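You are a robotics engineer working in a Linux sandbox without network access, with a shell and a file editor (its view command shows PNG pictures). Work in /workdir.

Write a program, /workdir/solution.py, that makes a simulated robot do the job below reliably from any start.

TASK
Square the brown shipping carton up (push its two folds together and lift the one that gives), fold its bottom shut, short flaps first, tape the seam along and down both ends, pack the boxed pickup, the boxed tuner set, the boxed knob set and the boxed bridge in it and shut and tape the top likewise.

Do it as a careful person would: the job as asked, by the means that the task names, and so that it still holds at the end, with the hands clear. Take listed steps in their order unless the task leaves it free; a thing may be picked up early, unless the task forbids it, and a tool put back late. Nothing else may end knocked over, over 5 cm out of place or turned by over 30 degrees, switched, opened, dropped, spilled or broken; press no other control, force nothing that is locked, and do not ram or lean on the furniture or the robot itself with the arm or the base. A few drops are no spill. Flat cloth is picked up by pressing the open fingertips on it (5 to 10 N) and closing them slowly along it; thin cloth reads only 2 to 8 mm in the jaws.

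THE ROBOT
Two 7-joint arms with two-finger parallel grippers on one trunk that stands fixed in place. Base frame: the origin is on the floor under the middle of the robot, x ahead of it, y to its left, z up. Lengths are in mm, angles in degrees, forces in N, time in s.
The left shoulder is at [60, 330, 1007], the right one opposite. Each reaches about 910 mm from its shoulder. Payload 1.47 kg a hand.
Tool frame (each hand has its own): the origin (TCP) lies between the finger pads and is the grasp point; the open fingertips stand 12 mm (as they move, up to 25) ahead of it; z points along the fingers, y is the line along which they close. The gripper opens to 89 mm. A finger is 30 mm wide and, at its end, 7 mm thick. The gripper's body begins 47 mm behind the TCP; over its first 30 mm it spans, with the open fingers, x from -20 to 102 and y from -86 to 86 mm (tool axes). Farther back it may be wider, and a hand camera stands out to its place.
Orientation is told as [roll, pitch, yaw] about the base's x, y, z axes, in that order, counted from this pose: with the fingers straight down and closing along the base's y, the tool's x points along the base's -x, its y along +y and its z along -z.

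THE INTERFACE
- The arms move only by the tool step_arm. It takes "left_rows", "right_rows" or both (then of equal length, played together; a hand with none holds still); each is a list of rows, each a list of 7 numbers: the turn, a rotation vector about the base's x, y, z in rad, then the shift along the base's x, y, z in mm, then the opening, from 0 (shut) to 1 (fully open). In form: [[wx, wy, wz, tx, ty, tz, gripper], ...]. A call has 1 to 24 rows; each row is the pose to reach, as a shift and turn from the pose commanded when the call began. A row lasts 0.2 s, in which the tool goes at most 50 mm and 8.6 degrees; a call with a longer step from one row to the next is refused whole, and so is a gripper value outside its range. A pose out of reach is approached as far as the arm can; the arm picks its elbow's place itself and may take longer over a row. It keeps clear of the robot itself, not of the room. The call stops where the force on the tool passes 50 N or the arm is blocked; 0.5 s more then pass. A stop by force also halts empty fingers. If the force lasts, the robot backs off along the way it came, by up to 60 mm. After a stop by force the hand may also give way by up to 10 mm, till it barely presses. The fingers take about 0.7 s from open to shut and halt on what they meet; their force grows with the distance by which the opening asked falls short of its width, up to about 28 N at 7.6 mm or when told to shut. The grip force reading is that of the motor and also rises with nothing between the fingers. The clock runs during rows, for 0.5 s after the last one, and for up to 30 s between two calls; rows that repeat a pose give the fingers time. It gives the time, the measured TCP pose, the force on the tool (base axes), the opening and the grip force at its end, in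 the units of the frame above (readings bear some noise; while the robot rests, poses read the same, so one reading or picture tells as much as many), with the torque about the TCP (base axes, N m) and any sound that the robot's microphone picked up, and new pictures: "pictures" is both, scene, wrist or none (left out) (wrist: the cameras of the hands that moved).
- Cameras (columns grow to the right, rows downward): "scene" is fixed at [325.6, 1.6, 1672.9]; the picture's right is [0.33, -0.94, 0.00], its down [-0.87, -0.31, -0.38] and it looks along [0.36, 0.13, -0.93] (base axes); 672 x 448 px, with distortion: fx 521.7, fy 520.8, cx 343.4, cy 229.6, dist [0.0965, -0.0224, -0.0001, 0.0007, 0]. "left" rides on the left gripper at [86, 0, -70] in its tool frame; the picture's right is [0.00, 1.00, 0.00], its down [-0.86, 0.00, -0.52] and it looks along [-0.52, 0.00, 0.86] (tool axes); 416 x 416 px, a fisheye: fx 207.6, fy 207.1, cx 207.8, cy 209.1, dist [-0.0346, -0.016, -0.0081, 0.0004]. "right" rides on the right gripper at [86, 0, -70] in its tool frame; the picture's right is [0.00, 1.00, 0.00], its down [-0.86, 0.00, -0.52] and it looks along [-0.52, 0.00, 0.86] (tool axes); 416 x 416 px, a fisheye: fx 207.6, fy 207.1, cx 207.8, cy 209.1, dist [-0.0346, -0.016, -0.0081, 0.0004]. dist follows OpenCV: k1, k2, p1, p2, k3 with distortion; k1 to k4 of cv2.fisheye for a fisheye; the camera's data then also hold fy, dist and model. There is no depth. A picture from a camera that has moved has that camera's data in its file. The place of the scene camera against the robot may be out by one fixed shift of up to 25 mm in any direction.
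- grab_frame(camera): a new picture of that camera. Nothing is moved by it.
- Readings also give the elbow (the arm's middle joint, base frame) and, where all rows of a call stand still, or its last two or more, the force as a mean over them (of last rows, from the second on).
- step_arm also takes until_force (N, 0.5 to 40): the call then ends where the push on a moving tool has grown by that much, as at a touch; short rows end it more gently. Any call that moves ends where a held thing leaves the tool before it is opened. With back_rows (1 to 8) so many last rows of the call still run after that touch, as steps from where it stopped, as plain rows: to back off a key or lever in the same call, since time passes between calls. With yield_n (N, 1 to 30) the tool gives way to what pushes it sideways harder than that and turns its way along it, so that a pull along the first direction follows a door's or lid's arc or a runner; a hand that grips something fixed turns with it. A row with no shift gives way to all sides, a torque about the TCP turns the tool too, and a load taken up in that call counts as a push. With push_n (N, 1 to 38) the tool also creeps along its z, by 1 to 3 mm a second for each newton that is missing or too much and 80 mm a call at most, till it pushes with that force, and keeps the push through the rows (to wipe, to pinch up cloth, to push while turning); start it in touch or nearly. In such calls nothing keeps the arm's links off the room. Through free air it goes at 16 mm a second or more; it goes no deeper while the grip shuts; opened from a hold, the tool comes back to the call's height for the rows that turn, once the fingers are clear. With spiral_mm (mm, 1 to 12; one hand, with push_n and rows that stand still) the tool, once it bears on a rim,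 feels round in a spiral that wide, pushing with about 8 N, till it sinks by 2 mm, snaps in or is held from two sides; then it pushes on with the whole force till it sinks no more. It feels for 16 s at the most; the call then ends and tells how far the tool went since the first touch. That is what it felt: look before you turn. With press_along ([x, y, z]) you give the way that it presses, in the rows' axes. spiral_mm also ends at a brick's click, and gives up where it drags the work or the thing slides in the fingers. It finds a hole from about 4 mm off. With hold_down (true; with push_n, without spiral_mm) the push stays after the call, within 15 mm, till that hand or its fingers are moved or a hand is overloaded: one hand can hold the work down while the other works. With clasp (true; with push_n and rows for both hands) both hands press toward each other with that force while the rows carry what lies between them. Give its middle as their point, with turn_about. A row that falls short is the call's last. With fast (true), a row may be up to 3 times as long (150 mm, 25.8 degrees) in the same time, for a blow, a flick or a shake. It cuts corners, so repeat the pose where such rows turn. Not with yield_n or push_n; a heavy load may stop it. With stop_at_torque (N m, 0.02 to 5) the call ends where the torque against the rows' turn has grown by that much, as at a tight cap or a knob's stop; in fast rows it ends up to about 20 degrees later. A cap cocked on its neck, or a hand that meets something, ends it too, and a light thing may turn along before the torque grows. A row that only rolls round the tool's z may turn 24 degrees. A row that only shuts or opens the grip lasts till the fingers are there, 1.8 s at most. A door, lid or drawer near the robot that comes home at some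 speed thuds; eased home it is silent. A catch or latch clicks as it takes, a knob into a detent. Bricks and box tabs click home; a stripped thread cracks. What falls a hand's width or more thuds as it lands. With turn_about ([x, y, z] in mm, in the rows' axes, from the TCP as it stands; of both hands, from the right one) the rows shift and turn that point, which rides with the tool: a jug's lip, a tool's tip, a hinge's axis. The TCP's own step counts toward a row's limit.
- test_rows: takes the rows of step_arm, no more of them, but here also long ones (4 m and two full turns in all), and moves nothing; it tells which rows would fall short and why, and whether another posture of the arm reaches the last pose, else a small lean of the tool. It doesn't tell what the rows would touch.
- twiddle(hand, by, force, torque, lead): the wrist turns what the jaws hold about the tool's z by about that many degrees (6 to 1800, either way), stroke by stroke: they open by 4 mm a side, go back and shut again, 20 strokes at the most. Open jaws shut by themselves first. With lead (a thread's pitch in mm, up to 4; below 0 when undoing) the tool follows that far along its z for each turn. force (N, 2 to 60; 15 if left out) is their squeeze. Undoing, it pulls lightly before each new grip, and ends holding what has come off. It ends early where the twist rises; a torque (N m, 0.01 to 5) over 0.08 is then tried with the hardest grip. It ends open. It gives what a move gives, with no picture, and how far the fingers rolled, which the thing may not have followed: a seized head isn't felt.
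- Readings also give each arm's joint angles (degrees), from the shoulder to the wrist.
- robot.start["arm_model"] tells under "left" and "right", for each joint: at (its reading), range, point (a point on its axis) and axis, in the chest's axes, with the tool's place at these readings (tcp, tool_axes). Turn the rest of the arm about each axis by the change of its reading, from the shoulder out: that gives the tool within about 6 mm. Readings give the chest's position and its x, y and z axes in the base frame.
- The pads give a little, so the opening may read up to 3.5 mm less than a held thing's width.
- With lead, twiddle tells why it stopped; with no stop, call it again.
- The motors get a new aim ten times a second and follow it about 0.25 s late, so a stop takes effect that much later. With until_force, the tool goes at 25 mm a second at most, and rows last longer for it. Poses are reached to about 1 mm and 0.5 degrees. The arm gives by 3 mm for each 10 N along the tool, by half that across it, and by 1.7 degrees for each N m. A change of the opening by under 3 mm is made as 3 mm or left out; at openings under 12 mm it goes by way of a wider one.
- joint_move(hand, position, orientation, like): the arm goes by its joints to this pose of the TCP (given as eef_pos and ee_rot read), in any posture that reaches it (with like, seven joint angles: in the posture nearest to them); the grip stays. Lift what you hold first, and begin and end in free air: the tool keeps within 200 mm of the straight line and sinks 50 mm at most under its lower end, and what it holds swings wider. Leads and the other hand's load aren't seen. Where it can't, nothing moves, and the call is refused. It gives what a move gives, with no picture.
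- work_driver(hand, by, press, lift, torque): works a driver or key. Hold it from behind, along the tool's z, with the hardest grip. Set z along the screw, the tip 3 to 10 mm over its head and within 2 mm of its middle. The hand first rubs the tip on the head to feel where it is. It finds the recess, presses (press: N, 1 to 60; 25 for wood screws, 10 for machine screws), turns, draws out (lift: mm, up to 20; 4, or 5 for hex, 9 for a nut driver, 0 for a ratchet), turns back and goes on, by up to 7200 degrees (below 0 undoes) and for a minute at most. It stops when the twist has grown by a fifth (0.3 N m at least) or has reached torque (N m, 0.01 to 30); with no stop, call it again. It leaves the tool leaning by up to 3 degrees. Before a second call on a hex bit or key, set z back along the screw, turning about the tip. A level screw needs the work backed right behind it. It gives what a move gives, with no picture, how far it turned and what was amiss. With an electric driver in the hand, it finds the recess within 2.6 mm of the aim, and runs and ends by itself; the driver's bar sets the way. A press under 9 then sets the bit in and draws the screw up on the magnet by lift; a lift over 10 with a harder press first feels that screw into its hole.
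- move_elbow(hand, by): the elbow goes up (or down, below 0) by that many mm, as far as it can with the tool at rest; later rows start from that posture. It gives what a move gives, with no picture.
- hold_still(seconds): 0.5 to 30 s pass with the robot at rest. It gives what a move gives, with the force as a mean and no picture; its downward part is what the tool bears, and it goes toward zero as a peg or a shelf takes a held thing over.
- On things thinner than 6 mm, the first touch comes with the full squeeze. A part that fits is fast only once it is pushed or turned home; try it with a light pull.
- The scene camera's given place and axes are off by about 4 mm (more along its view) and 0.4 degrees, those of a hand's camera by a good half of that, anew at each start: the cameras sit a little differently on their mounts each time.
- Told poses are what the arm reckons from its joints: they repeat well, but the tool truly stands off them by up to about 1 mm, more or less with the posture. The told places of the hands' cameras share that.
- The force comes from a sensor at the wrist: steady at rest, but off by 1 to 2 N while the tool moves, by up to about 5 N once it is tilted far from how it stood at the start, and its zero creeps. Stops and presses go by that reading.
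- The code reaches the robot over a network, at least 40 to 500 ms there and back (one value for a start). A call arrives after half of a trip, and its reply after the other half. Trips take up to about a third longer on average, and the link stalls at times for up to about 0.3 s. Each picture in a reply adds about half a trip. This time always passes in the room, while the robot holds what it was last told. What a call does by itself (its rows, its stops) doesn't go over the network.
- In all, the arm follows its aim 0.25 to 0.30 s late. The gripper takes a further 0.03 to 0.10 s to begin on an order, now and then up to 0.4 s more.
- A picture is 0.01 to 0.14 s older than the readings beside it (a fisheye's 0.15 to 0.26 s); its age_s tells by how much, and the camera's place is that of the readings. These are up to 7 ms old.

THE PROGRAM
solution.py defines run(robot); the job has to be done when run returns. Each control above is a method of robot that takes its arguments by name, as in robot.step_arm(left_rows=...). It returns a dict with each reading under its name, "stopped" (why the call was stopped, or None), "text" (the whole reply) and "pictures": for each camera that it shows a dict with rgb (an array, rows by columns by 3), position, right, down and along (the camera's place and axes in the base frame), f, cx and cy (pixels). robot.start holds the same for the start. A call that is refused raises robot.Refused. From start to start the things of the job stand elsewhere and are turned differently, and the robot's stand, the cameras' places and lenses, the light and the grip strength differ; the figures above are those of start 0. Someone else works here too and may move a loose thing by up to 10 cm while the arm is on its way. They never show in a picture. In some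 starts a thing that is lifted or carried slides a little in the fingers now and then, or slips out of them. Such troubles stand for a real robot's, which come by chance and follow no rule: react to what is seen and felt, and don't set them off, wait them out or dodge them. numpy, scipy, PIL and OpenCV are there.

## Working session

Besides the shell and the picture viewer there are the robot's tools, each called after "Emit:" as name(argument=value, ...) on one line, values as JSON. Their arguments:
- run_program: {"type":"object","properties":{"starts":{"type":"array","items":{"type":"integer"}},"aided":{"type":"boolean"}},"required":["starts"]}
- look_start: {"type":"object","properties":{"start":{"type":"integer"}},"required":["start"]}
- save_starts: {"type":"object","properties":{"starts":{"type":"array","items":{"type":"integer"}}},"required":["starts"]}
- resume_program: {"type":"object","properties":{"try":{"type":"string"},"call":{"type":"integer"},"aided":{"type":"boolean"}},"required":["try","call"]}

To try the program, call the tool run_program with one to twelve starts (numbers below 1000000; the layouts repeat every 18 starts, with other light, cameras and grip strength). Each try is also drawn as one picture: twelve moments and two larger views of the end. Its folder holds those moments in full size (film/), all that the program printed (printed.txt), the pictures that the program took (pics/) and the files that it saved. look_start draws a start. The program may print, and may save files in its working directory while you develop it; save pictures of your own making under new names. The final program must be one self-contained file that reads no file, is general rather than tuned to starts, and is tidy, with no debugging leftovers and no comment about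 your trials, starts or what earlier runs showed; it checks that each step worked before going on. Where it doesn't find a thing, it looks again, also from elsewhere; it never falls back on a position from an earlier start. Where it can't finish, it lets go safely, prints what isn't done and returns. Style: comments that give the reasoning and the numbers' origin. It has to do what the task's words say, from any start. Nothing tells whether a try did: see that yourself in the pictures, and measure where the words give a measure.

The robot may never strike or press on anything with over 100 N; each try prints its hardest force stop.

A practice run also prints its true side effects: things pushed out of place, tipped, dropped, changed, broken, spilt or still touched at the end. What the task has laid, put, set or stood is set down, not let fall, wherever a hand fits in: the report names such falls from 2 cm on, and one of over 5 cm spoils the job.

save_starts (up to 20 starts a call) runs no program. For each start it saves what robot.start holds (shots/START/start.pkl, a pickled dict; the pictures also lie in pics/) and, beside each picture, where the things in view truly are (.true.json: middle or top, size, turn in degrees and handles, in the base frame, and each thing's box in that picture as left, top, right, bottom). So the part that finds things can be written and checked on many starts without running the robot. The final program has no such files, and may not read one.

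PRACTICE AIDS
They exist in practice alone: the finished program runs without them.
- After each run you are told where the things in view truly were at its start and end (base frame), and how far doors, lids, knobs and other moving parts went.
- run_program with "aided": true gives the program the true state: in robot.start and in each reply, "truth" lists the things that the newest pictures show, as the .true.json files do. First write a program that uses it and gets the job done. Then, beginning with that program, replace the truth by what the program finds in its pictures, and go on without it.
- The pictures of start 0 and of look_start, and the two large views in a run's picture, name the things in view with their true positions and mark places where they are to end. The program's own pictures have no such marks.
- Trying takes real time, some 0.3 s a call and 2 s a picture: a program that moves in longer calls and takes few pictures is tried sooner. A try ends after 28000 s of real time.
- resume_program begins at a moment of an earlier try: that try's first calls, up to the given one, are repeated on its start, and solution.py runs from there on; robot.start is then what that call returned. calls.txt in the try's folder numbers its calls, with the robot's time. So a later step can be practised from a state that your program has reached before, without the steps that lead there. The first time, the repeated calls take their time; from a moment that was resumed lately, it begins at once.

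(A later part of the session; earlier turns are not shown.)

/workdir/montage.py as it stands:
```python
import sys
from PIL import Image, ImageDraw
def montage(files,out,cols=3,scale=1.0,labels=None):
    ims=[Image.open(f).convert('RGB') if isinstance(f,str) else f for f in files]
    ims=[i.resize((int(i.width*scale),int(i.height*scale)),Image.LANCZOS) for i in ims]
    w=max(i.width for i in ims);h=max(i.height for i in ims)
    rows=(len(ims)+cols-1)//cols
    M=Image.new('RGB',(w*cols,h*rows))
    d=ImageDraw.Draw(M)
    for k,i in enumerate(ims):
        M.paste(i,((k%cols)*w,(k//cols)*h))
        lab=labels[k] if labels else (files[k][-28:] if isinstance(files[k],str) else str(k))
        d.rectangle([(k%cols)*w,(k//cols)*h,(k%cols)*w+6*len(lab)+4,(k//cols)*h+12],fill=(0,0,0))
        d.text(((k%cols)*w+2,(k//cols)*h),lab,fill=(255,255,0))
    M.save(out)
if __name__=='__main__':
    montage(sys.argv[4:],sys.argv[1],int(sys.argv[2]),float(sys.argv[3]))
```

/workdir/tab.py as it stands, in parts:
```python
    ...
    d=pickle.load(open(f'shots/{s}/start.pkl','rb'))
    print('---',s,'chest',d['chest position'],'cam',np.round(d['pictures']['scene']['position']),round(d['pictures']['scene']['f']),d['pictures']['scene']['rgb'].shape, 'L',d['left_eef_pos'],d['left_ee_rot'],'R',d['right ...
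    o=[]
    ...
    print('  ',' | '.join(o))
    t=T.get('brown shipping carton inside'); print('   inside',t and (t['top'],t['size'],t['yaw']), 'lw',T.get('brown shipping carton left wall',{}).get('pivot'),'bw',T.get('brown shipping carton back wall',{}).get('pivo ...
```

View /workdir/tmp/m1.png

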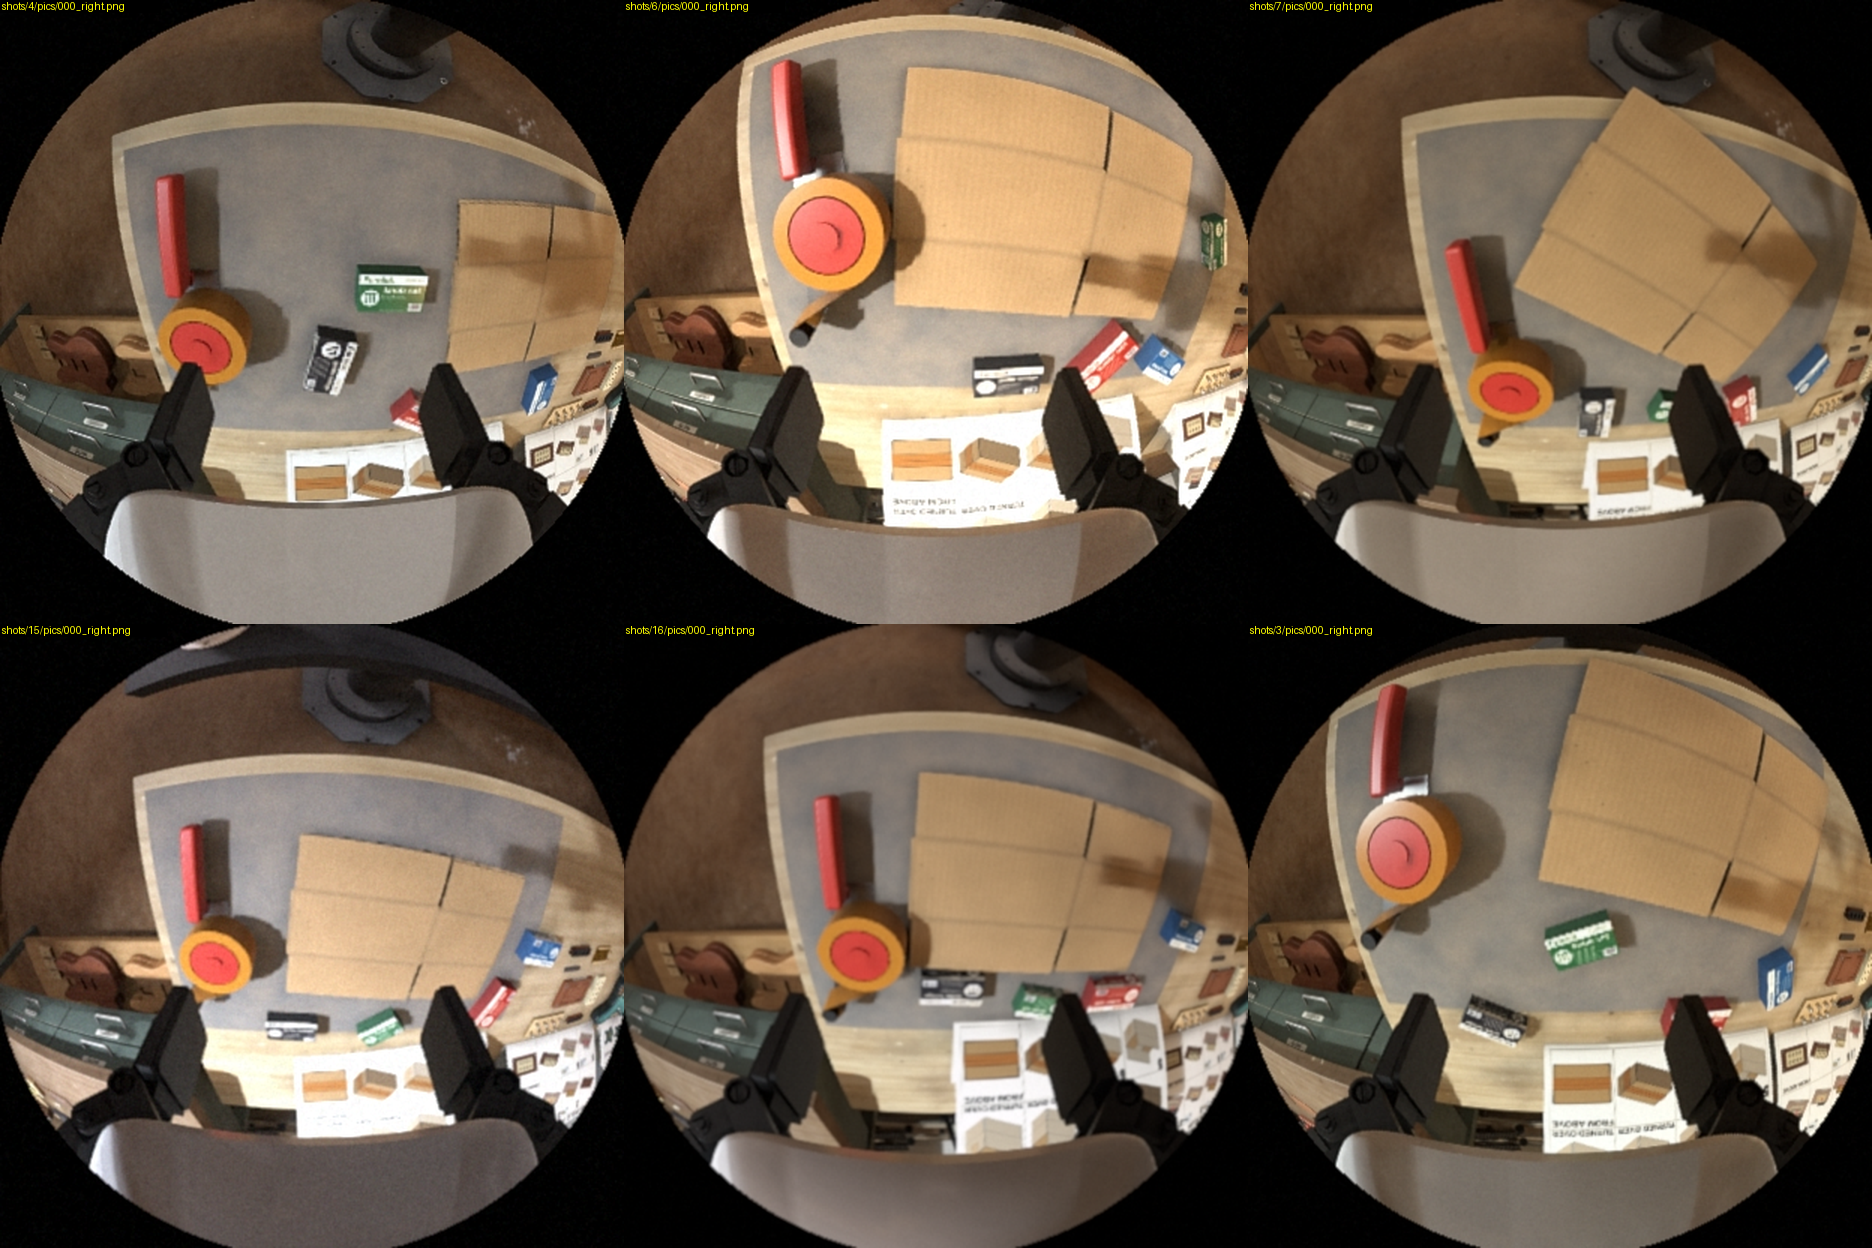

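```bash
mkdir -p /workdir/src; cd /workdir; cat > src/xlib.py <<'E'
import math, time
import numpy as np
from scipy.spatial.transform import Rotation as Rot
np.set_printoptions(precision=1, suppress=True, linewidth=200)
R0 = np.diag([-1.0, 1.0, -1.0])
def A(*a): return np.array(a, float)
def rpy(r=0, p=0, y=0): return Rot.from_euler('xyz', [r, p, y], degrees=True).as_matrix() @ R0
def to_rpy(R): return Rot.from_matrix(R @ R0).as_euler('xyz', degrees=True)
def rot(axis, deg):
    a = np.array(axis, float); return Rot.from_rotvec(a / np.linalg.norm(a) * math.radians(deg)).as_matrix()
def rv(R): return Rot.from_matrix(R).as_rotvec()
def unit(v):
    v = np.array(v, float); return v / np.linalg.norm(v)
def frame(z, x):
    z = unit(z); x = np.array(x, float); x = unit(x - z * (x @ z)); return np.column_stack([x, np.cross(z, x), z])
X, Y, Z = np.eye(3)
class Bot:
    def __init__(s, robot):
        s.r = robot; s.last = robot.start; s.cmd = {}; s.grip = {}; s.n = 0; s.verbose = True
        for h in ('left', 'right'):
            s.sync(h); w = s.last[h + '_grip_width']
            s.grip[h] = 0.0 if s.last[h + '_grip_force'] > 8 else min(1.0, w / 88.8)
    def pose(s, h): return np.array(s.last[h + '_eef_pos'], float), rpy(*s.last[h + '_ee_rot'])
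    def force(s, h): return np.array(s.last[h + '_ft_force'])
    def sync(s, h): s.cmd[h] = s.pose(h)
    def show(s, tag=''):
        o = s.last
        print(f"[{s.n}] {tag} t={o['time']:.1f}", 'STOP:' + str(o['stopped']) if o.get('stopped') else '', o.get('sound', ''))
        for h in s.moved:
            print('    ', h[0], o[h + '_eef_pos'], o[h + '_ee_rot'], 'F', o[h + '_ft_force'], 'T', o[h + '_ft_torque'], 'w', o[h + '_grip_width'], o[h + '_grip_force'])
    def call(s, name, **kw):
        s.n += 1; o = getattr(s.r, name)(**kw)
        if 'left_eef_pos' in o: s.last = o
        return o
    def pic(s, cam):
        s.n += 1; o = s.r.grab_frame(camera=cam); s.truth = o.get('truth'); return o['pictures'][cam]
    def interp(s, h, way, v, w):
        """way: list of (p,R[,grip]); returns dense list of (p,R,g)"""
        p, R = s.cmd[h]; g = s.grip[h]; out = []
        for wp in way:
            q = p if wp[0] is None else np.array(wp[0], float); Q = R if len(wp) < 2 or wp[1] is None else wp[1]
            g2 = wp[2] if len(wp) > 2 and wp[2] is not None else g
            d = rv(Q @ R.T); n = max(1, math.ceil(np.linalg.norm(q - p) / v - 1e-6), math.ceil(math.degrees(np.linalg.norm(d)) / w - 1e-6))
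            for i in range(1, n + 1):
                out.append((p + (q - p) * i / n, Rot.from_rotvec(d * i / n).as_matrix() @ R, g2))
            p, R, g = q, Q, g2
        return out
    def play(s, paths, tag='', pictures=None, **kw):
        n = max(len(v) for v in paths.values()); s.moved = list(paths)
        paths = {h: v + [v[-1]] * (n - len(v)) for h, v in paths.items()}
        for i in range(0, n, 24):
            args = dict(kw)
            for h, v in paths.items():
                p0, Q0 = s.cmd[h]
                args[h + '_rows'] = [[*map(float, rv(R @ Q0.T)), *map(float, p - p0), float(g)] for p, R, g in v[i:i + 24]]
            if pictures and i + 24 >= n: args['pictures'] = pictures
            o = s.call('step_arm', **args)
            for h, v in paths.items():
                e = v[i:i + 24][-1]; s.cmd[h] = e[:2]; s.grip[h] = e[2]
                if o['stopped'] or any(k in kw for k in ('push_n', 'yield_n')): s.sync(h)
            if o['stopped']: break
        if s.verbose: s.show(tag)
        return o
    def go(s, v=45, w=8, tag='', left=None, right=None, **kw):
        return s.play({h: s.interp(h, way, v, w) for h, way in (('left', left), ('right', right)) if way}, tag, **kw)
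    def move(s, h, p=None, R=None, g=None, **kw):
        return s.go(**{h: [(p, R, g)]}, **kw)
    def carton(s, o=None):
        tr = (o or s.last).get('truth') or []
        if isinstance(tr, dict): tr = tr.get('things', [])
        out = []
        for t in tr:
            n = t['name']
            if n.startswith('brown shipping carton'):
                n = n[22:]
                if 'now' in t: out.append(f"{n.replace(' flap','').replace('bottom','B').replace('top','T').replace(' wall','W').replace(' ','')}={t['now']:.0f}")
                elif n == '': out.append(f"root{t['centre']} yaw{t['yaw']} tilt{t['tilt']}")
                elif n == 'inside': out.append(f"in{t['top']}")
            elif 'tape' in n: out.append(str({k: v for k, v in t.items() if k != 'box'}))
        print('     ', ' '.join(sorted(out)))
def cam_pose(c, target, xdir):
    """tool pose that puts the hand camera at c looking at target"""
    al = unit(np.array(target, float) - c); dn = unit(np.array(xdir, float) - al * (al @ xdir)); rt = np.cross(dn, al)
    Ct = np.column_stack([[0, 1, 0], unit([-0.857, 0, -0.516]), unit([-0.516, 0, 0.857])])
    R = np.column_stack([rt, dn, al]) @ Ct.T
    return np.array(c, float) - R @ A(86, 0, -70), R
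E
cat > mk.sh <<'E'
#!/bin/bash
cd /workdir; cat "$@" > solution.py; python3 -m py_compile solution.py && echo built
E
chmod +x mk.sh
cat > src/e1.py <<'E'
def run(robot):
    import os
    print(os.getcwd(), os.listdir('.'), [a for a in dir(robot) if not a.startswith('_')])
    b = Bot(robot)
    print(robot.start.keys())
    g = A(614, -232, 769)
    o = b.move('right', A(680, -232, 900), rpy(0, 0, 0), pictures='both'); print(o['text']); print(o.keys())
    for c, t, d in [(A(720,-230,940), A(720,-230,769), X), (A(600,-230,940), A(600,-230,769), X), 
                    (A(600,-80,880), A(600,-230,769), -Y),(A(700,-90,870), A(700,-230,769), -Y),
                    (A(700,-200,1000), A(700,-230,769), X),
                    (A(660,-380,900), A(700,-230,769), Y)]:
        p, R = cam_pose(c, t, d)
        print(p, to_rpy(R))
        if p[2] < 830: print('low'); 
        b.move('right', b.cmd['right'][0] * A(1,1,0) + A(0,0,950))
        b.go(right=[(A(p[0],p[1],950), R), (A(p[0],p[1],max(p[2],830)), R)], pictures='wrist')
        print(b.last['right_joint angles'])
E
./mk.sh src/xlib.py src/e1.py
```

```text
built
```

Emit:
run_program(starts=[0], aided=true)

```text
start 0: the program ran to its end; ended at 34 s after 13 calls; force stops 0; side effects: none; picture: runs/003_start0/film.png
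truly, at the start (base frame, mm): boxed pickup middle [758.0, 323.0, 758.0], turned 79.0 degrees; brown shipping carton inside top [570.0, 120.0, 818.0], turned -90.0 degrees; boxed tuner set middle [822.0, 186.0, 757.0], turned -99.0 degrees; boxed knob set middle [638.0, 279.0, 755.0], turned 81.0 degrees; boxed bridge middle [824.0, -74.0, 754.0], turned 12.0 degrees; brown shipping carton left bottom flap middle [530.0, 150.0, 748.0], turned to 0.0 degrees (shut 90.0, open 0.0); brown shipping carton left wall middle [615.0, 150.0, 748.0], turned to 2.0 degrees (shut 90.0, open 0.0); brown shipping carton front bottom flap middle [526.0, 120.0, 742.0], turned to 0.0 degrees (shut 90.0, open 0.0); brown shipping carton back bottom flap middle [526.0, -30.0, 751.0], turned to 0.0 degrees (shut 90.0, open 0.0); brown shipping carton left top flap middle [700.0, 150.0, 748.0], turned to 0.0 degrees (shut 90.0, open 0.0); brown shipping carton back wall middle [615.0, -30.0, 751.0], turned to 178.0 degrees (shut 90.0, open 0.0); wound copper coil middle [705.0, 500.0, 746.0], turned -90.0 degrees; brown shipping carton front top flap middle [704.0, 120.0, 742.0], turned to 0.0 degrees (shut 90.0, open 0.0); red tape gun middle [614.0, -232.0, 769.0], turned 0.0 degrees; flat ceramic magnet middle [755.0, 500.0, 743.0], turned -90.0 degrees
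truly, at the end (base frame, mm): boxed pickup middle [758.0, 323.0, 758.0], turned 79.0 degrees; brown shipping carton inside top [570.0, 120.0, 818.0], turned -90.0 degrees; boxed tuner set middle [822.0, 186.0, 757.0], turned -99.0 degrees; boxed knob set middle [638.0, 279.0, 755.0], turned 81.0 degrees; boxed bridge middle [824.0, -74.0, 754.0], turned 12.0 degrees; red tape gun middle [614.0, -232.0, 769.0], turned 0.0 degrees; brown shipping carton right wall middle [615.0, -60.0, 744.0], turned to 2.0 degrees (shut 90.0, open 0.0); brown shipping carton right top flap middle [700.0, -60.0, 744.0], turned to -0.0 degrees (shut 90.0, open 0.0); brown shipping carton back wall middle [615.0, -30.0, 751.0], turned to 178.0 degrees (shut 90.0, open 0.0); brown shipping carton back top flap middle [704.0, -30.0, 751.0], turned to 0.0 degrees (shut 90.0, open 0.0); brown shipping carton right bottom flap middle [530.0, -60.0, 744.0], turned to -0.0 degrees (shut 90.0, open 0.0); brown shipping carton back bottom flap middle [526.0, -30.0, 751.0], turned to 0.0 degrees (shut 90.0, open 0.0); brown shipping carton left bottom flap middle [530.0, 150.0, 748.0], turned to 0.0 degrees (shut 90.0, open 0.0); brown shipping carton left wall middle [615.0, 150.0, 748.0], turned to 2.0 degrees (shut 90.0, open 0.0); brown shipping carton front bottom flap middle [526.0, 120.0, 742.0], turned to 0.0 degrees (shut 90.0, open 0.0); brown shipping carton left top flap middle [700.0, 150.0, 748.0], turned to 0.0 degrees (shut 90.0, open 0.0)
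truly, parts that move: brown shipping carton left bottom flap turns from 90 (shut) to 0 (open) degrees: 0 at the start, 0 to 0 on the way, 0 at the end; brown shipping carton left wall turns from 90 (shut) to 0 (open) degrees: 2 at the start, 2 to 2 on the way, 2 at the end; brown shipping carton front bottom flap turns from 90 (shut) to 0 (open) degrees: 0 at the start, 0 to 0 on the way, 0 at the end; brown shipping carton back bottom flap turns from 90 (shut) to 0 (open) degrees: 0 at the start, 0 to 0 on the way, 0 at the end; brown shipping carton left top flap turns from 90 (shut) to 0 (open) degrees: 0 at the start, 0 to 0 on the way, 0 at the end; brown shipping carton back wall turns from 90 (shut) to 0 (open) degrees: 178 at the start, 178 to 178 on the way, 178 at the end; brown shipping carton front top flap turns from 90 (shut) to 0 (open) degrees: 0 at the start, 0 to 0 on the way, 0 at the end; brown shipping carton right top flap turns from 90 (shut) to 0 (open) degrees: -0 at the start, -0 to -0 on the way, -0 at the end
276.1, 1219.0]
right joints allow a turn about the tool's z of: [360.0, 0.0]
chest position: [0.0, 0.1, 1007.1]
chest axes: [[1.0, 0.0, 0.0], [0.0, 1.0, 0.0], [0.0, 0.0, 1.0]]
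dict_keys(['stopped', 'text', 'time', 'left_eef_pos', 'left_ee_rot', 'left_ft_force', 'left_ft_torque', 'left_grip_width', 'left_grip_force', 'left_joint angles', 'left_elbow', 'right_eef_pos', 'right_ee_rot', 'right_ft_force', 'right_ft_torque', 'right_grip_width', 'right_grip_force', 'right_joint angles', 'right_elbow', "right joints allow a turn about the tool's z of", 'chest position', 'chest axes', 'truth', 'pictures'])
[ 757.6 -230.   835.7] [ 0.  31.1  0. ]
[2]  t=6.1  
     r [680.3, -231.7, 950.2] [0.1, 0.0, -0.2] F [-0.1, 0.2, -0.1] T [-0.03, -0.01, 0.0] w 88.9 0.1
[3]  t=7.5  
     r [703.0, -231.7, 948.9] [-0.2, 9.2, -0.1] F [0.6, 0.3, -0.2] T [-0.06, 0.08, 0.02] w 88.9 0.2
[11.3, 56.2, -9.6, 34.1, 8.7, 99.3, -173.8]
[ 637.6 -230.   835.7] [ 0.  31.1  0. ]
[4]  t=9.2  
     r [701.6, -231.6, 964.2] [-0.2, 9.1, -0.1] F [0.3, -0.1, 0.4] T [0.01, 0.04, 0.0] w 88.9 0.2
[5]  t=11.6  
     r [581.9, -231.6, 850.1] [-0.1, 9.0, -0.1] F [0.7, 0.1, -0.1] T [-0.03, 0.11, -0.01] w 88.9 0.0
[12.0, 25.6, -2.2, 101.3, 2.8, 62.1, -171.5]
[ 600.  -186.2  848.1] [  0.  -22.4 -90. ]
[6]  t=13.7  
     r [582.0, -231.5, 964.1] [-0.1, 9.0, -0.1] F [0.1, 0.1, 0.3] T [-0.01, 0.0, 0.0] w 88.9 0.1
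[7]  t=18.0  
     r [544.1, -187.4, 862.5] [0.2, -44.4, -90.0] F [0.1, 0.8, 0.2] T [-0.08, 0.0, 0.07] w 88.9 0.0
[38.7, 31.2, -7.6, 97.8, -33.6, 79.3, -44.0]
[ 700.  -196.6  839.4] [  0.  -23.1 -90. ]
[8]  t=19.8  
     r [543.8, -187.7, 963.6] [0.0, -44.1, -89.8] F [-0.1, 0.9, -0.5] T [-0.14, -0.01, 0.09] w 88.9 0.1
[9]  t=22.8  
     r [644.3, -198.3, 853.8] [0.0, -44.9, -90.1] F [0.1, 0.6, -0.4] T [-0.11, 0.01, 0.06] w 88.9 0.1
[32.5, 48.8, -8.3, 71.0, -33.5, 84.3, -53.4]
[ 737.6 -213.4  896.5] [-8.6 30.8 -4.4]
[10]  t=24.8  
     r [644.7, -198.2, 964.4] [0.0, -44.8, -89.9] F [0.1, 0.5, -0.9] T [-0.15, 0.01, 0.06] w 88.9 0.1
[11]  t=29.0  
     r [682.0, -214.9, 911.1] [-7.5, 9.0, -1.3] F [0.3, 0.2, 0.0] T [-0.05, 0.05, 0.01] w 88.9 0.1
[5.4, 48.1, 13.8, 55.0, -14.8, 88.8, -161.9]
[ 672.4 -277.6  859.2] [-17.7 -15.8  95. ]
[12]  t=30.7  
     r [682.5, -214.6, 964.1] [-7.5, 9.0, -1.2] F [0.6, -0.1, -0.4] T [-0.01, 0.09, 0.0] w 88.9 0.1
[13]  t=34.0  
     r [650.7, -244.0, 963.5] [-2.2, -14.9, 43.7] F [0.5, 0.5, 0.3] T [-0.07, 0.1, -0.01] w 88.9 0.1
[-48.6, 89.2, 115.2, 96.6, -89.6, 100.2, -175.5]
```

```bash
cd /workdir; ls -R runs/003_start0 | head -60; head -40 runs/003_start0/printed.txt; cat runs/003_start0/calls.txt; python3 montage.py tmp/m1.png 3 1.55 runs/003_start0/pics/0*right.png
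```

```text
runs/003_start0:
calls.txt
film
film.png
pics
printed.txt
solution.py

runs/003_start0/film:
00_0s.png
01_3s.png
02_3s.png
03_9s.png
04_9s.png
05_18s.png
06_18s.png
07_25s.png
08_25s.png
09_31s.png
10_31s.png
11_34s.png

runs/003_start0/pics:
000_left.json
000_left.png
000_right.json
000_right.png
000_scene.json
000_scene.png
001_right.json
001_right.png
001_scene.json
001_scene.png
003_right.json
003_right.png
006_right.json
006_right.png
008_right.json
008_right.png
011_right.json
011_right.png
014_right.json
014_right.png
017_right.json
017_right.png
/workdir/runs/003_start0 ['.link', 'solution.py', 'printed.txt', 'pics'] ['Refused', 'start']
dict_keys(['stopped', 'text', 'time', 'left_eef_pos', 'left_ee_rot', 'left_ft_force', 'left_ft_torque', 'left_grip_width', 'left_grip_force', 'left_joint angles', 'left_elbow', 'right_eef_pos', 'right_ee_rot', 'right_ft_force', 'right_ft_torque', 'right_grip_width', 'right_grip_force', 'right_joint angles', 'right_elbow', 'chest position', 'chest axes', 'truth', 'pictures', 'arm_model'])
[1]  t=3.4  
     r [679.9, -231.8, 901.2] [0.0, 0.0, -0.2] F [0.0, 0.1, -0.1] T [-0.02, 0.01, 0.0] w 88.9 0.0
time: 3.4
left_eef_pos: [491.5, 310.6, 1037.2]
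left_ee_rot: [0.0, 0.0, 0.0]
left_ft_force: [-0.1, 0.1, 0.1]
left_ft_torque: [-0.02, -0.02, -0.01]
left_grip_width: 88.9
left_grip_force: 0.1
left_joint angles: [73.8, -21.9, -61.1, 114.5, -19.6, 77.2, -160.9]
left_elbow: [79.9, 424.9, 1287.9]
right_eef_pos: [679.9, -231.8, 901.2]
right_ee_rot: [0.0, 0.0, -0.2]
right_ft_force: [0.0, 0.1, -0.1]
right_ft_torque: [-0.02, 0.01, 0.0]
right_grip_width: 88.9
right_grip_force: 0.0
right_joint angles: [17.8, 34.7, -12.1, 80.5, 7.6, 65.6, -175.1]
right_elbow: [262.2, -276.1, 1219.0]
right joints allow a turn about the tool's z of: [360.0, 0.0]
chest position: [0.0, 0.1, 1007.1]
chest axes: [[1.0, 0.0, 0.0], [0.0, 1.0, 0.0], [0.0, 0.0, 1.0]]
dict_keys(['stopped', 'text', 'time', 'left_eef_pos', 'left_ee_rot', 'left_ft_force', 'left_ft_torque', 'left_grip_width', 'left_grip_force', 'left_joint angles', 'left_elbow', 'right_eef_pos', 'right_ee_rot', 'right_ft_force', 'right_ft_torque', 'right_grip_width', 'right_grip_force', 'right_joint angles', 'right_elbow', "right joints allow a turn about the tool's z of", 'chest position', 'chest axes', 'truth', 'pictures'])
[ 757.6 -230.   835.7] [ 0.  31.1  0. ]
[2]  t=6.1  
     r [680.3, -231.7, 950.2] [0.1, 0.0, -0.2] F [-0.1, 0.2, -0.1] T [-0.03, -0.01, 0.0] w 88.9 0.1
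[3]  t=7.5  
     r [703.0, -231.7, 948.9] [-0.2, 9.2, -0.1] F [0.6, 0.3, -0.2] T [-0.06, 0.08, 0.02] w 88.9 0.2
[11.3, 56.2, -9.6, 34.1, 8.7, 99.3, -173.8]
[ 637.6 -230.   835.7] [ 0.  31.1  0. ]
[4]  t=9.2  
     r [701.6, -231.6, 964.2] [-0.2, 9.1, -0.1] F [0.3, -0.1, 0.4] T [0.01, 0.04, 0.0] w 88.9 0.2
[5]  t=11.6  
     r [581.9, -231.6, 850.1] [-0.1, 9.0, -0.1] F [0.7, 0.1, -0.1] T [-0.03, 0.11, -0.01] w 88.9 0.0
[12.0, 25.6, -2.2, 101.3, 2.8, 62.1, -171.5]
[ 600.  -186.2  848.1] [  0.  -22.4 -90. ]
[6]  t=13.7  
     r [582.0, -231.5, 964.1] [-0.1, 9.0, -0.1] F [0.1, 0.1, 0.3] T [-0.01, 0.0, 0.0] w 88.9 0.1
1 3.4 s step_arm
2 6.1 s step_arm
3 7.5 s step_arm
4 9.2 s step_arm
5 11.6 s step_arm
6 13.7 s step_arm
7 18.0 s step_arm
8 19.8 s step_arm
9 22.8 s step_arm
10 24.8 s step_arm
11 29.0 s step_arm
12 30.7 s step_arm
13 34.0 s step_arm
```

View /workdir/tmp/m1.png

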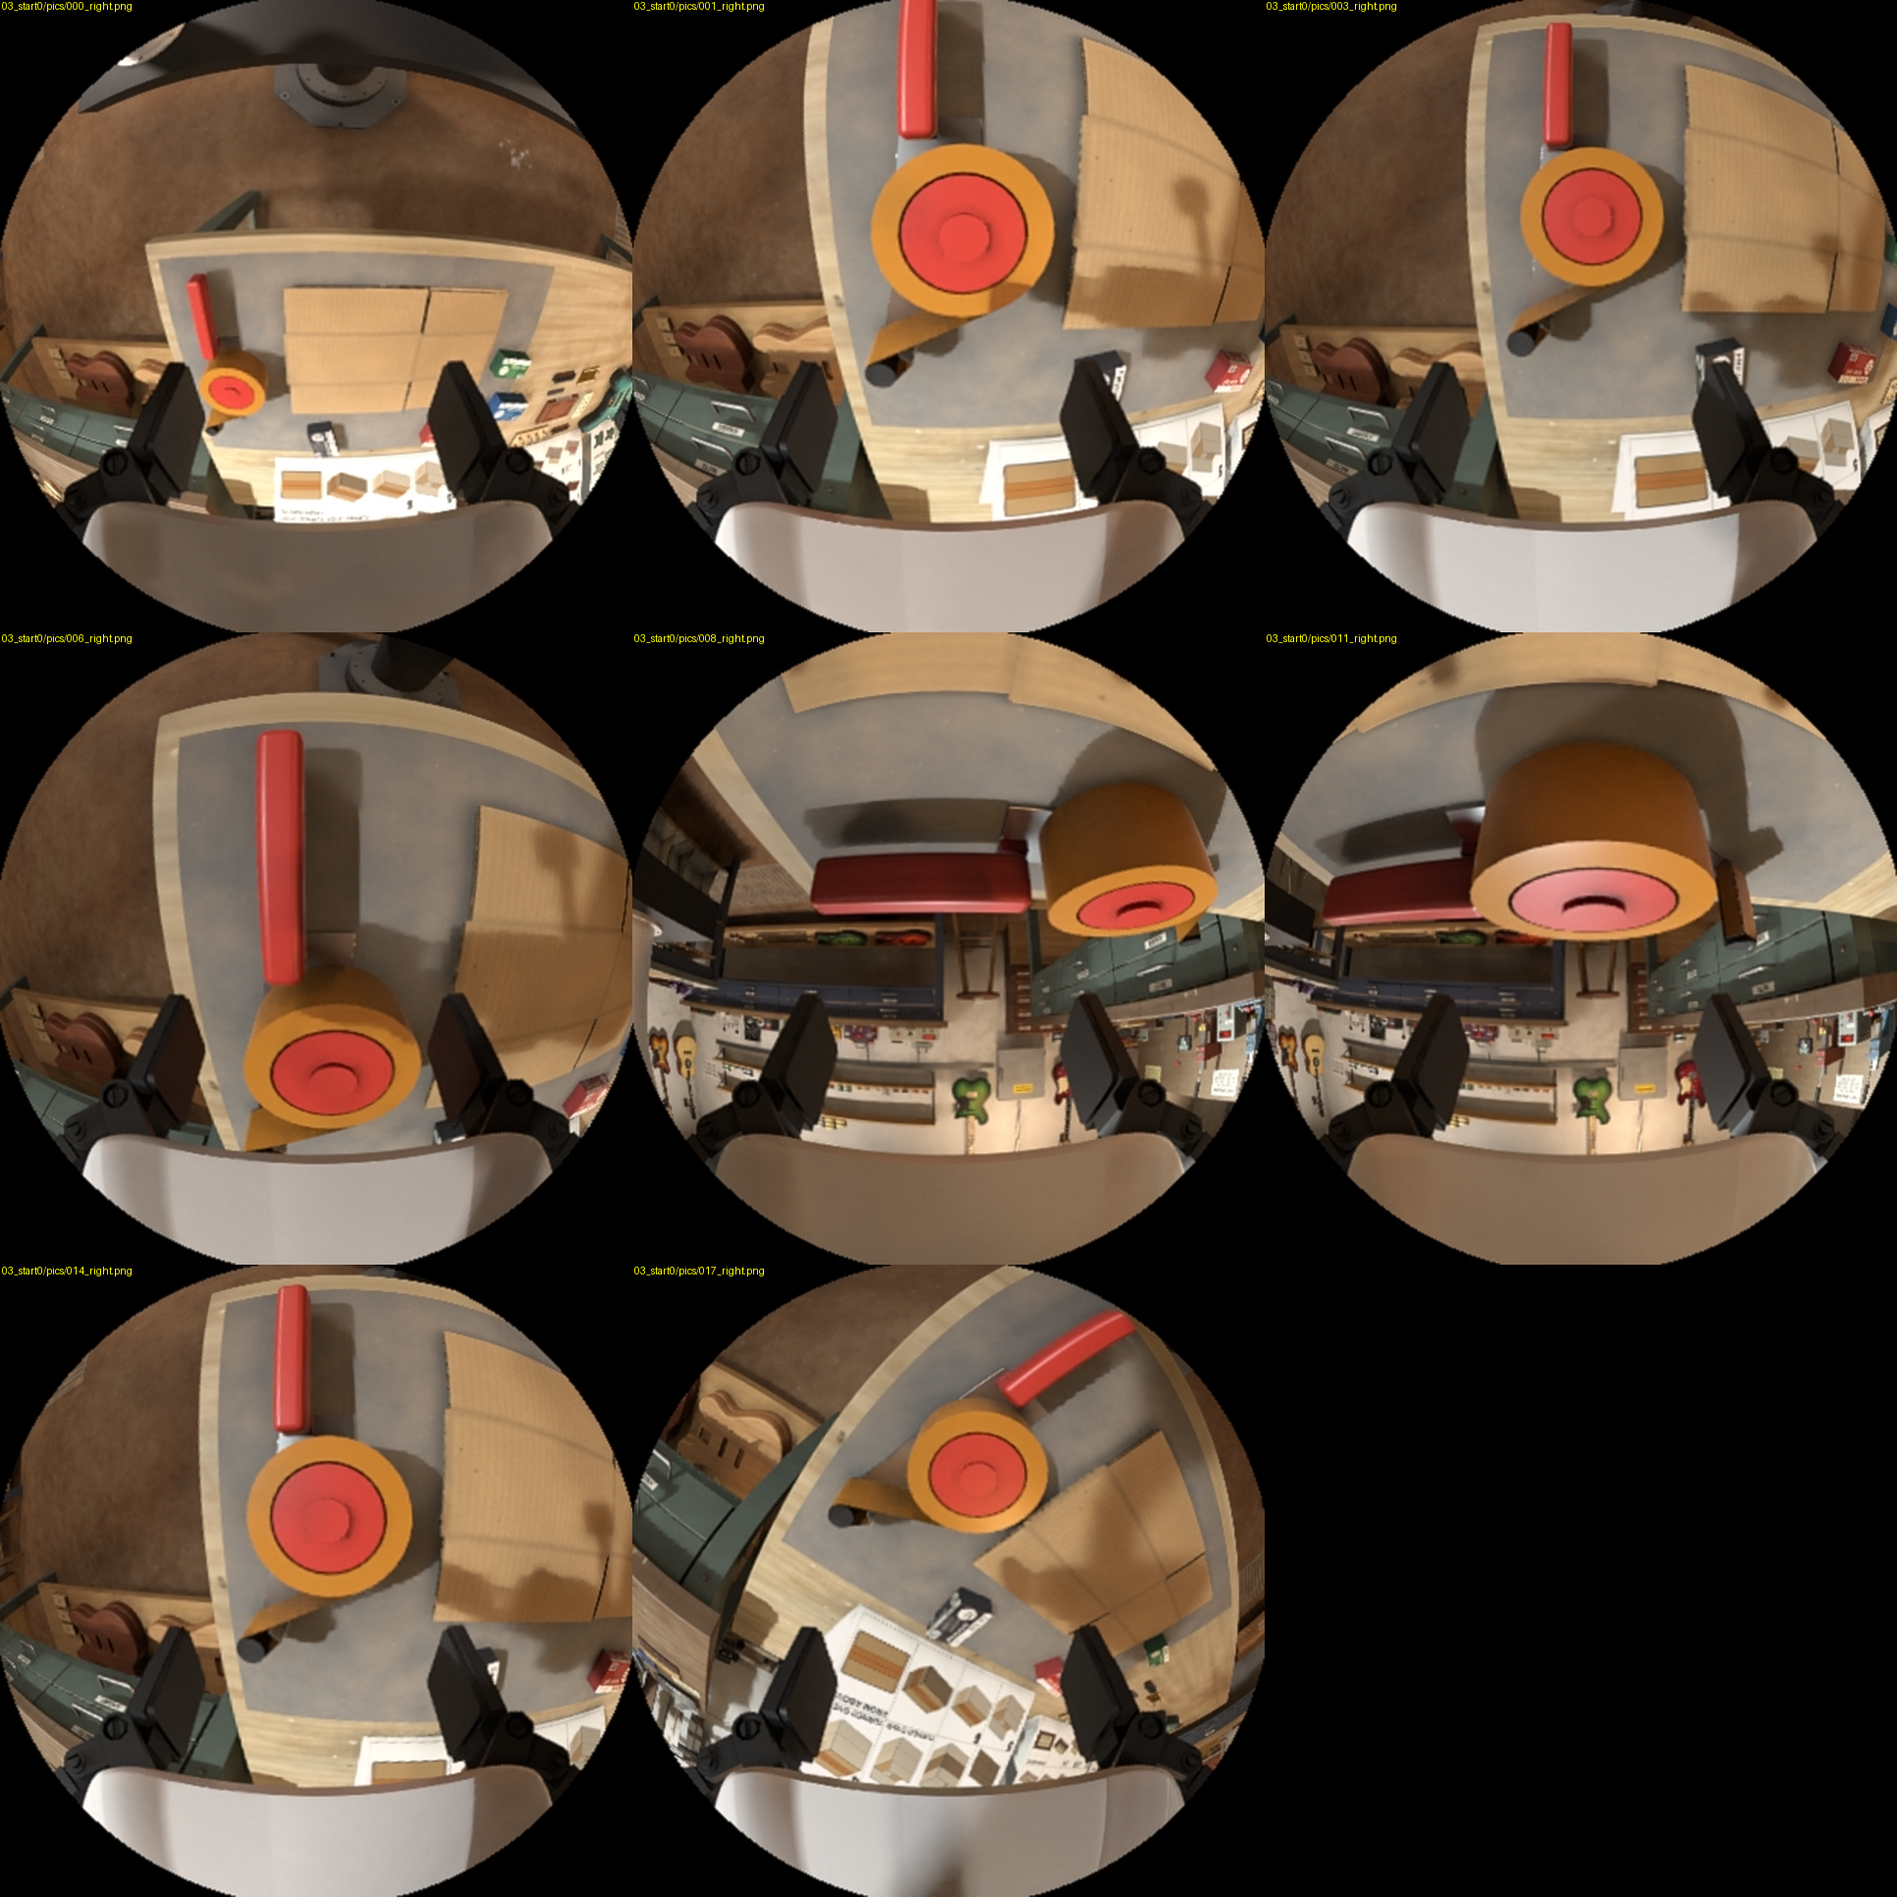

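```bash
cd /workdir; cat > kin.py <<'E'
import pickle, numpy as np, math
from scipy.spatial.transform import Rotation as Rot
np.set_printoptions(precision=2, suppress=True, linewidth=200)
def rod(a,t):
    K=np.array([[0,-a[2],a[1]],[a[2],0,-a[0]],[-a[1],a[0],0]]);return np.eye(3)+math.sin(t)*K+(1-math.cos(t))*K@K
def zero_model(m):
    P=[np.array(p,float) for p in m['point']];Ax=[np.array(a,float)/np.linalg.norm(a) for a in m['axis']]
    tcp=np.array(m['tcp'],float);R=np.array(m['tool_axes']).T
    for i in range(7):
        Q=rod(Ax[i],-math.radians(m['at'][i]))
        for j in range(i+1,7): P[j]=P[i]+Q@(P[j]-P[i]);Ax[j]=Q@Ax[j]
        tcp=P[i]+Q@(tcp-P[i]);R=Q@R
    return P,Ax,tcp,R
if __name__=='__main__':
  for s in (0,5):
    d=pickle.load(open(f'shots/{s}/start.pkl','rb'))
    for h in ('left','right'):
        P,Ax,t,R=zero_model(d['arm_model'][h]);print(h);print(np.c_[np.array(P),np.array(Ax)]);print(t,R.ravel())
E
python3 kin.py
```

```text
left
[[ 60.   330.     0.     0.     0.    -1.  ]
 [ 60.   330.     0.    -0.     1.     0.  ]
 [ 59.97 330.   293.06   0.    -0.    -1.  ]
 [112.47 329.94 292.96  -0.     1.    -0.  ]
 [ 34.93 329.98 635.43   0.    -0.    -1.  ]
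 [ 34.93 329.98 635.43  -0.     1.    -0.  ]
 [-41.1  329.99 732.45   0.    -0.    -1.  ]]
[-41.11 329.98 882.25] [-1.  0. -0. -0. -1.  0. -0.  0.  1.]
right
[[  60.   -330.      0.      0.      0.      1.  ]
 [  60.   -330.      0.     -0.      1.      0.  ]
 [  60.   -329.98  293.03   -0.      0.      1.  ]
 [ 112.45 -330.04  293.      0.      1.     -0.  ]
 [  34.9  -330.    635.56    0.      0.      1.  ]
 [  34.9  -330.    635.56   -0.      1.     -0.  ]
 [ -41.09 -329.98  732.59   -0.      0.      1.  ]]
[ -41.09 -329.93  882.39] [-1.  0. -0. -0. -1.  0. -0.  0.  1.]
left
[[ 60.   330.     0.     0.     0.    -1.  ]
 [ 60.   330.     0.     0.     1.     0.  ]
 [ 60.06 329.98 293.03  -0.    -0.    -1.  ]
 [112.48 330.   293.02   0.     1.     0.  ]
 [ 35.04 330.02 635.56  -0.     0.    -1.  ]
 [ 35.04 330.02 635.56   0.     1.     0.  ]
 [-40.93 330.01 732.59  -0.    -0.    -1.  ]]
[-40.89 330.03 882.39] [-1. -0.  0.  0. -1.  0.  0.  0.  1.]
right
[[  60.   -330.      0.      0.      0.      1.  ]
 [  60.   -330.      0.      0.      1.      0.  ]
 [  59.98 -329.95  292.99    0.      0.      1.  ]
 [ 112.47 -329.98  292.98   -0.      1.     -0.  ]
 [  34.92 -329.94  635.51   -0.      0.      1.  ]
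 [  34.92 -329.94  635.51    0.      1.     -0.  ]
 [ -41.1  -329.92  732.5     0.      0.      1.  ]]
[ -41.13 -329.86  882.3 ] [-1. -0.  0.  0. -1.  0.  0.  0.  1.]
```

```bash
cd /workdir; python3 - <<'E'
import re
s=open('src/xlib.py').read()
s=s.replace("""                if o['stopped'] or any(k in kw for k in ('push_n', 'yield_n')): s.sync(h)
""","""                pm, Rm = s.pose(h); err = np.linalg.norm(pm - e[0]); ea = math.degrees(np.linalg.norm(rv(Rm @ e[1].T)))
                if o['stopped'] or any(k in kw for k in ('push_n', 'yield_n')) or err > 3 + 0.35 * np.linalg.norm(s.force(h)) or ea > 5:
                    if not o['stopped']: print('   SHORT', h, round(err, 1), round(ea, 1), [l for l in o['text'].split('\\n') if ':' not in l[:22]])
                    s.sync(h)
""")
open('src/xlib.py','w').write(s)
E
cat > src/e2.py <<'E'
def run(robot):
    b = Bot(robot)
    b.go(right=[(A(550, -249, 880), rpy(0, 0, 0), 0.6), (A(550, -249, 767), None)], pictures='wrist')
    b.move('right', g=0.0)
    o = b.call('hold_still', seconds=0.5); b.show()
    b.move('right', A(550, -249, 800), v=8)
    o = b.call('hold_still', seconds=1); b.show()
    b.move('right', A(520, -249, 900), v=15, pictures='both'); b.carton()
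    o = b.call('hold_still', seconds=3); b.show()
    b.move('right', A(470, -150, 900), rpy(0,0,0), v=20, pictures='both'); b.carton()
    tip = A(470 + 205, -150 - 30, 900)
    for c, t, d in [(tip + A(-10, 130, 10), tip, Z), (tip + A(0, 70, 60), tip, Z),]:
        p, R = cam_pose(c, t, d)
        print(p, to_rpy(R))
    # turn the gun to point left, and look at it from the left hand
    b.move('right', A(480, -200, 900), rpy(0,0,0), v=20)
    o = robot.test_rows(right_rows=[[0,0,1.57,0,0,0,0]]); print(o['text'])
    o = robot.test_rows(right_rows=[[0,0,-1.57,0,0,0,0]]); print(o['text'])
E
./mk.sh src/xlib.py src/e2.py
```

```text
built
```

Emit:
run_program(starts=[0], aided=true)

```text
start 0: the program ran to its end; ended at 23 s after 11 calls; force stops 0; side effects: order gun is still touched; picture: runs/004_start0/film.png
truly, at the start (base frame, mm): boxed pickup middle [758.0, 323.0, 758.0], turned 79.0 degrees; brown shipping carton inside top [570.0, 120.0, 818.0], turned -90.0 degrees; boxed tuner set middle [822.0, 186.0, 757.0], turned -99.0 degrees; boxed knob set middle [638.0, 279.0, 755.0], turned 81.0 degrees; boxed bridge middle [824.0, -74.0, 754.0], turned 12.0 degrees; brown shipping carton left bottom flap middle [530.0, 150.0, 748.0], turned to 0.0 degrees (shut 90.0, open 0.0); brown shipping carton left wall middle [615.0, 150.0, 748.0], turned to 2.0 degrees (shut 90.0, open 0.0); brown shipping carton front bottom flap middle [526.0, 120.0, 742.0], turned to 0.0 degrees (shut 90.0, open 0.0); brown shipping carton back bottom flap middle [526.0, -30.0, 751.0], turned to 0.0 degrees (shut 90.0, open 0.0); brown shipping carton left top flap middle [700.0, 150.0, 748.0], turned to 0.0 degrees (shut 90.0, open 0.0);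 brown shipping carton back wall middle [615.0, -30.0, 751.0], turned to 178.0 degrees (shut 90.0, open 0.0); wound copper coil middle [705.0, 500.0, 746.0], turned -90.0 degrees; brown shipping carton front top flap middle [704.0, 120.0, 742.0], turned to 0.0 degrees (shut 90.0, open 0.0); red tape gun middle [614.0, -232.0, 769.0], turned 0.0 degrees; flat ceramic magnet middle [755.0, 500.0, 743.0], turned -90.0 degrees
truly, at the end (base frame, mm): boxed pickup middle [758.0, 323.0, 758.0], turned 79.0 degrees; brown shipping carton inside top [570.0, 120.0, 818.0], turned -90.0 degrees; boxed tuner set middle [822.0, 186.0, 757.0], turned -99.0 degrees; boxed knob set middle [638.0, 279.0, 755.0], turned 81.0 degrees; boxed bridge middle [824.0, -74.0, 754.0], turned 12.0 degrees; red tape gun middle [543.0, -182.0, 902.0], turned 0.0 degrees; brown shipping carton back bottom flap middle [526.0, -30.0, 751.0], turned to 0.0 degrees (shut 90.0, open 0.0); brown shipping carton back wall middle [615.0, -30.0, 751.0], turned to 178.0 degrees (shut 90.0, open 0.0); brown shipping carton back top flap middle [704.0, -30.0, 751.0], turned to 0.0 degrees (shut 90.0, open 0.0); brown shipping carton left bottom flap middle [530.0, 150.0, 748.0], turned to 0.0 degrees (shut 90.0, open 0.0); brown shipping carton left wall middle [615.0, 150.0, 748.0], turned to 2.0 degrees (shut 90.0, open 0.0); brown shipping carton front bottom flap middle [526.0, 120.0, 742.0], turned to 0.0 degrees (shut 90.0, open 0.0); brown shipping carton left top flap middle [700.0, 150.0, 748.0], turned to 0.0 degrees (shut 90.0, open 0.0); wound copper coil middle [705.0, 500.0, 746.0], turned -90.0 degrees; brown shipping carton front top flap middle [704.0, 120.0, 742.0], turned to 0.0 degrees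 (shut 90.0, open 0.0); flat ceramic magnet middle [755.0, 500.0, 743.0], turned -90.0 degrees
truly, parts that move: brown shipping carton left bottom flap turns from 90 (shut) to 0 (open) degrees: 0 at the start, 0 to 0 on the way, 0 at the end; brown shipping carton left wall turns from 90 (shut) to 0 (open) degrees: 2 at the start, 2 to 2 on the way, 2 at the end; brown shipping carton front bottom flap turns from 90 (shut) to 0 (open) degrees: 0 at the start, 0 to 0 on the way, 0 at the end; brown shipping carton back bottom flap turns from 90 (shut) to 0 (open) degrees: 0 at the start, 0 to 0 on the way, 0 at the end; brown shipping carton left top flap turns from 90 (shut) to 0 (open) degrees: 0 at the start, 0 to 0 on the way, 0 at the end; brown shipping carton back wall turns from 90 (shut) to 0 (open) degrees: 178 at the start, 178 to 178 on the way, 178 at the end; brown shipping carton front top flap turns from 90 (shut) to 0 (open) degrees: 0 at the start, 0 to 0 on the way, 0 at the end; brown shipping carton right bottom flap turns from 90 (shut) to 0 (open) degrees: -0 at the start, -0 to -0 on the way, -0 at the end
[1]  t=2.8  
     r [550.8, -249.4, 767.2] [0.0, 0.0, -0.2] F [0.1, 0.2, 0.5] T [-0.04, 0.01, 0.0] w 52.9 0.0
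[2]  t=4.7  
     r [549.9, -249.1, 766.7] [0.0, 0.0, -0.2] F [-0.6, -1.3, 2.1] T [0.15, 0.25, 0.01] w 22.0 27.8
[3]  t=6.2  
     r [549.9, -249.1, 766.6] [0.0, 0.1, -0.2] F [-2.3, -0.3, 3.5] T [-0.06, 0.18, 0.0] w 21.6 27.8
[4]  t=8.3  
     r [549.5, -249.4, 799.7] [0.1, 0.1, 0.0] F [0.4, 0.4, -4.0] T [-0.15, 0.42, -0.01] w 21.6 28.4
[5]  t=10.2  
     r [549.7, -249.2, 799.7] [0.1, 0.1, 0.0] F [0.4, 0.5, -4.3] T [-0.17, 0.43, 0.0] w 21.6 28.3
[6]  t=12.9  
     r [519.6, -249.2, 899.6] [0.2, 0.1, 0.1] F [0.5, 0.3, -4.1] T [-0.14, 0.45, 0.0] w 21.6 27.8
      backB=0 backT=0 backW=178 frontB=0 in[570.0, 120.0, 818.0] leftB=0 leftT=0 leftW=2 rightB=-0 rightW=2 {'name': 'red tape gun', 'centre': [583.0, -231.0, 902.0], 'size': [307.0, 125.0, 58.0], 'yaw': 0.0, 'tilt': 0, 'foot_top_z': [873.0, 931.0], 'handles': [[490.0, -249.0, 902.0]]}
[7]  t=17.4  
     r [519.7, -249.3, 899.5] [0.2, 0.1, 0.0] F [0.4, 0.2, -4.0] T [-0.13, 0.43, 0.0] w 21.6 27.7
[8]  t=19.6  
     r [469.1, -150.4, 899.3] [0.1, 0.1, 0.1] F [0.4, 0.2, -4.4] T [-0.11, 0.43, 0.01] w 21.6 27.8
      backB=0 backT=0 backW=178 frontB=0 frontT=0 in[570.0, 120.0, 818.0] leftB=0 leftT=0 leftW=2 {'name': 'red tape gun', 'centre': [532.0, -132.0, 901.0], 'size': [307.0, 125.0, 58.0], 'yaw': 0.0, 'tilt': 0, 'foot_top_z': [872.0, 931.0], 'handles': [[439.0, -150.0, 901.0]]}
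[ 673.2 -156.6  939.5] [  0.  -54.6 -85.6]
[ 675.  -213.7  920.6] [  0.  -18.3 -90. ]
[9]  t=21.6  
     r [479.8, -200.5, 900.2] [0.2, 0.1, 0.0] F [0.4, 0.3, -4.1] T [-0.15, 0.43, 0.0] w 21.6 27.3
right hand would fall short: row 1 (row 1: joint 7 at its end (1 is at the shoulder); short by 0.0 mm and 24.0 degrees; another posture of the arm reaches the last pose)
every row is in reach
```

```bash
cd /workdir; cat > src/e3.py <<'E'
def run(robot):
    b = Bot(robot)
    b.move('right', A(320, -100, 900), rpy(0,0,0), v=30)
    tip = A(320 + 205, -100 - 30, 902)
    b.go(left=[(A(520, 150, 1000), rpy(0,0,90)), (A(540,-44,955), None)], pictures='both'); b.carton()
    b.move('left', A(580,-44,935), pictures='wrist')
    b.move('left', A(590,-44,960))
    for ang in (45, 85):
        Q = rot(X, ang)
        b.move('right', tip + Q @ (A(320,-100,900) - tip) - A(0,0,20), Q @ rpy(), v=30); b.pic('left')
    b.move('left', A(590,-44,1000))
    for ang in (0, -45, -85):
        Q = rot(X, ang)
        b.move('right', tip + Q @ (A(320,-100,900) - tip)+A(0,0,20 if ang<-50 else 0), Q @ rpy(), v=30); b.pic('left')
    b.move('left', A(560,-44,965), pictures='both')
E
./mk.sh src/xlib.py src/e3.py
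```

```text
built
```

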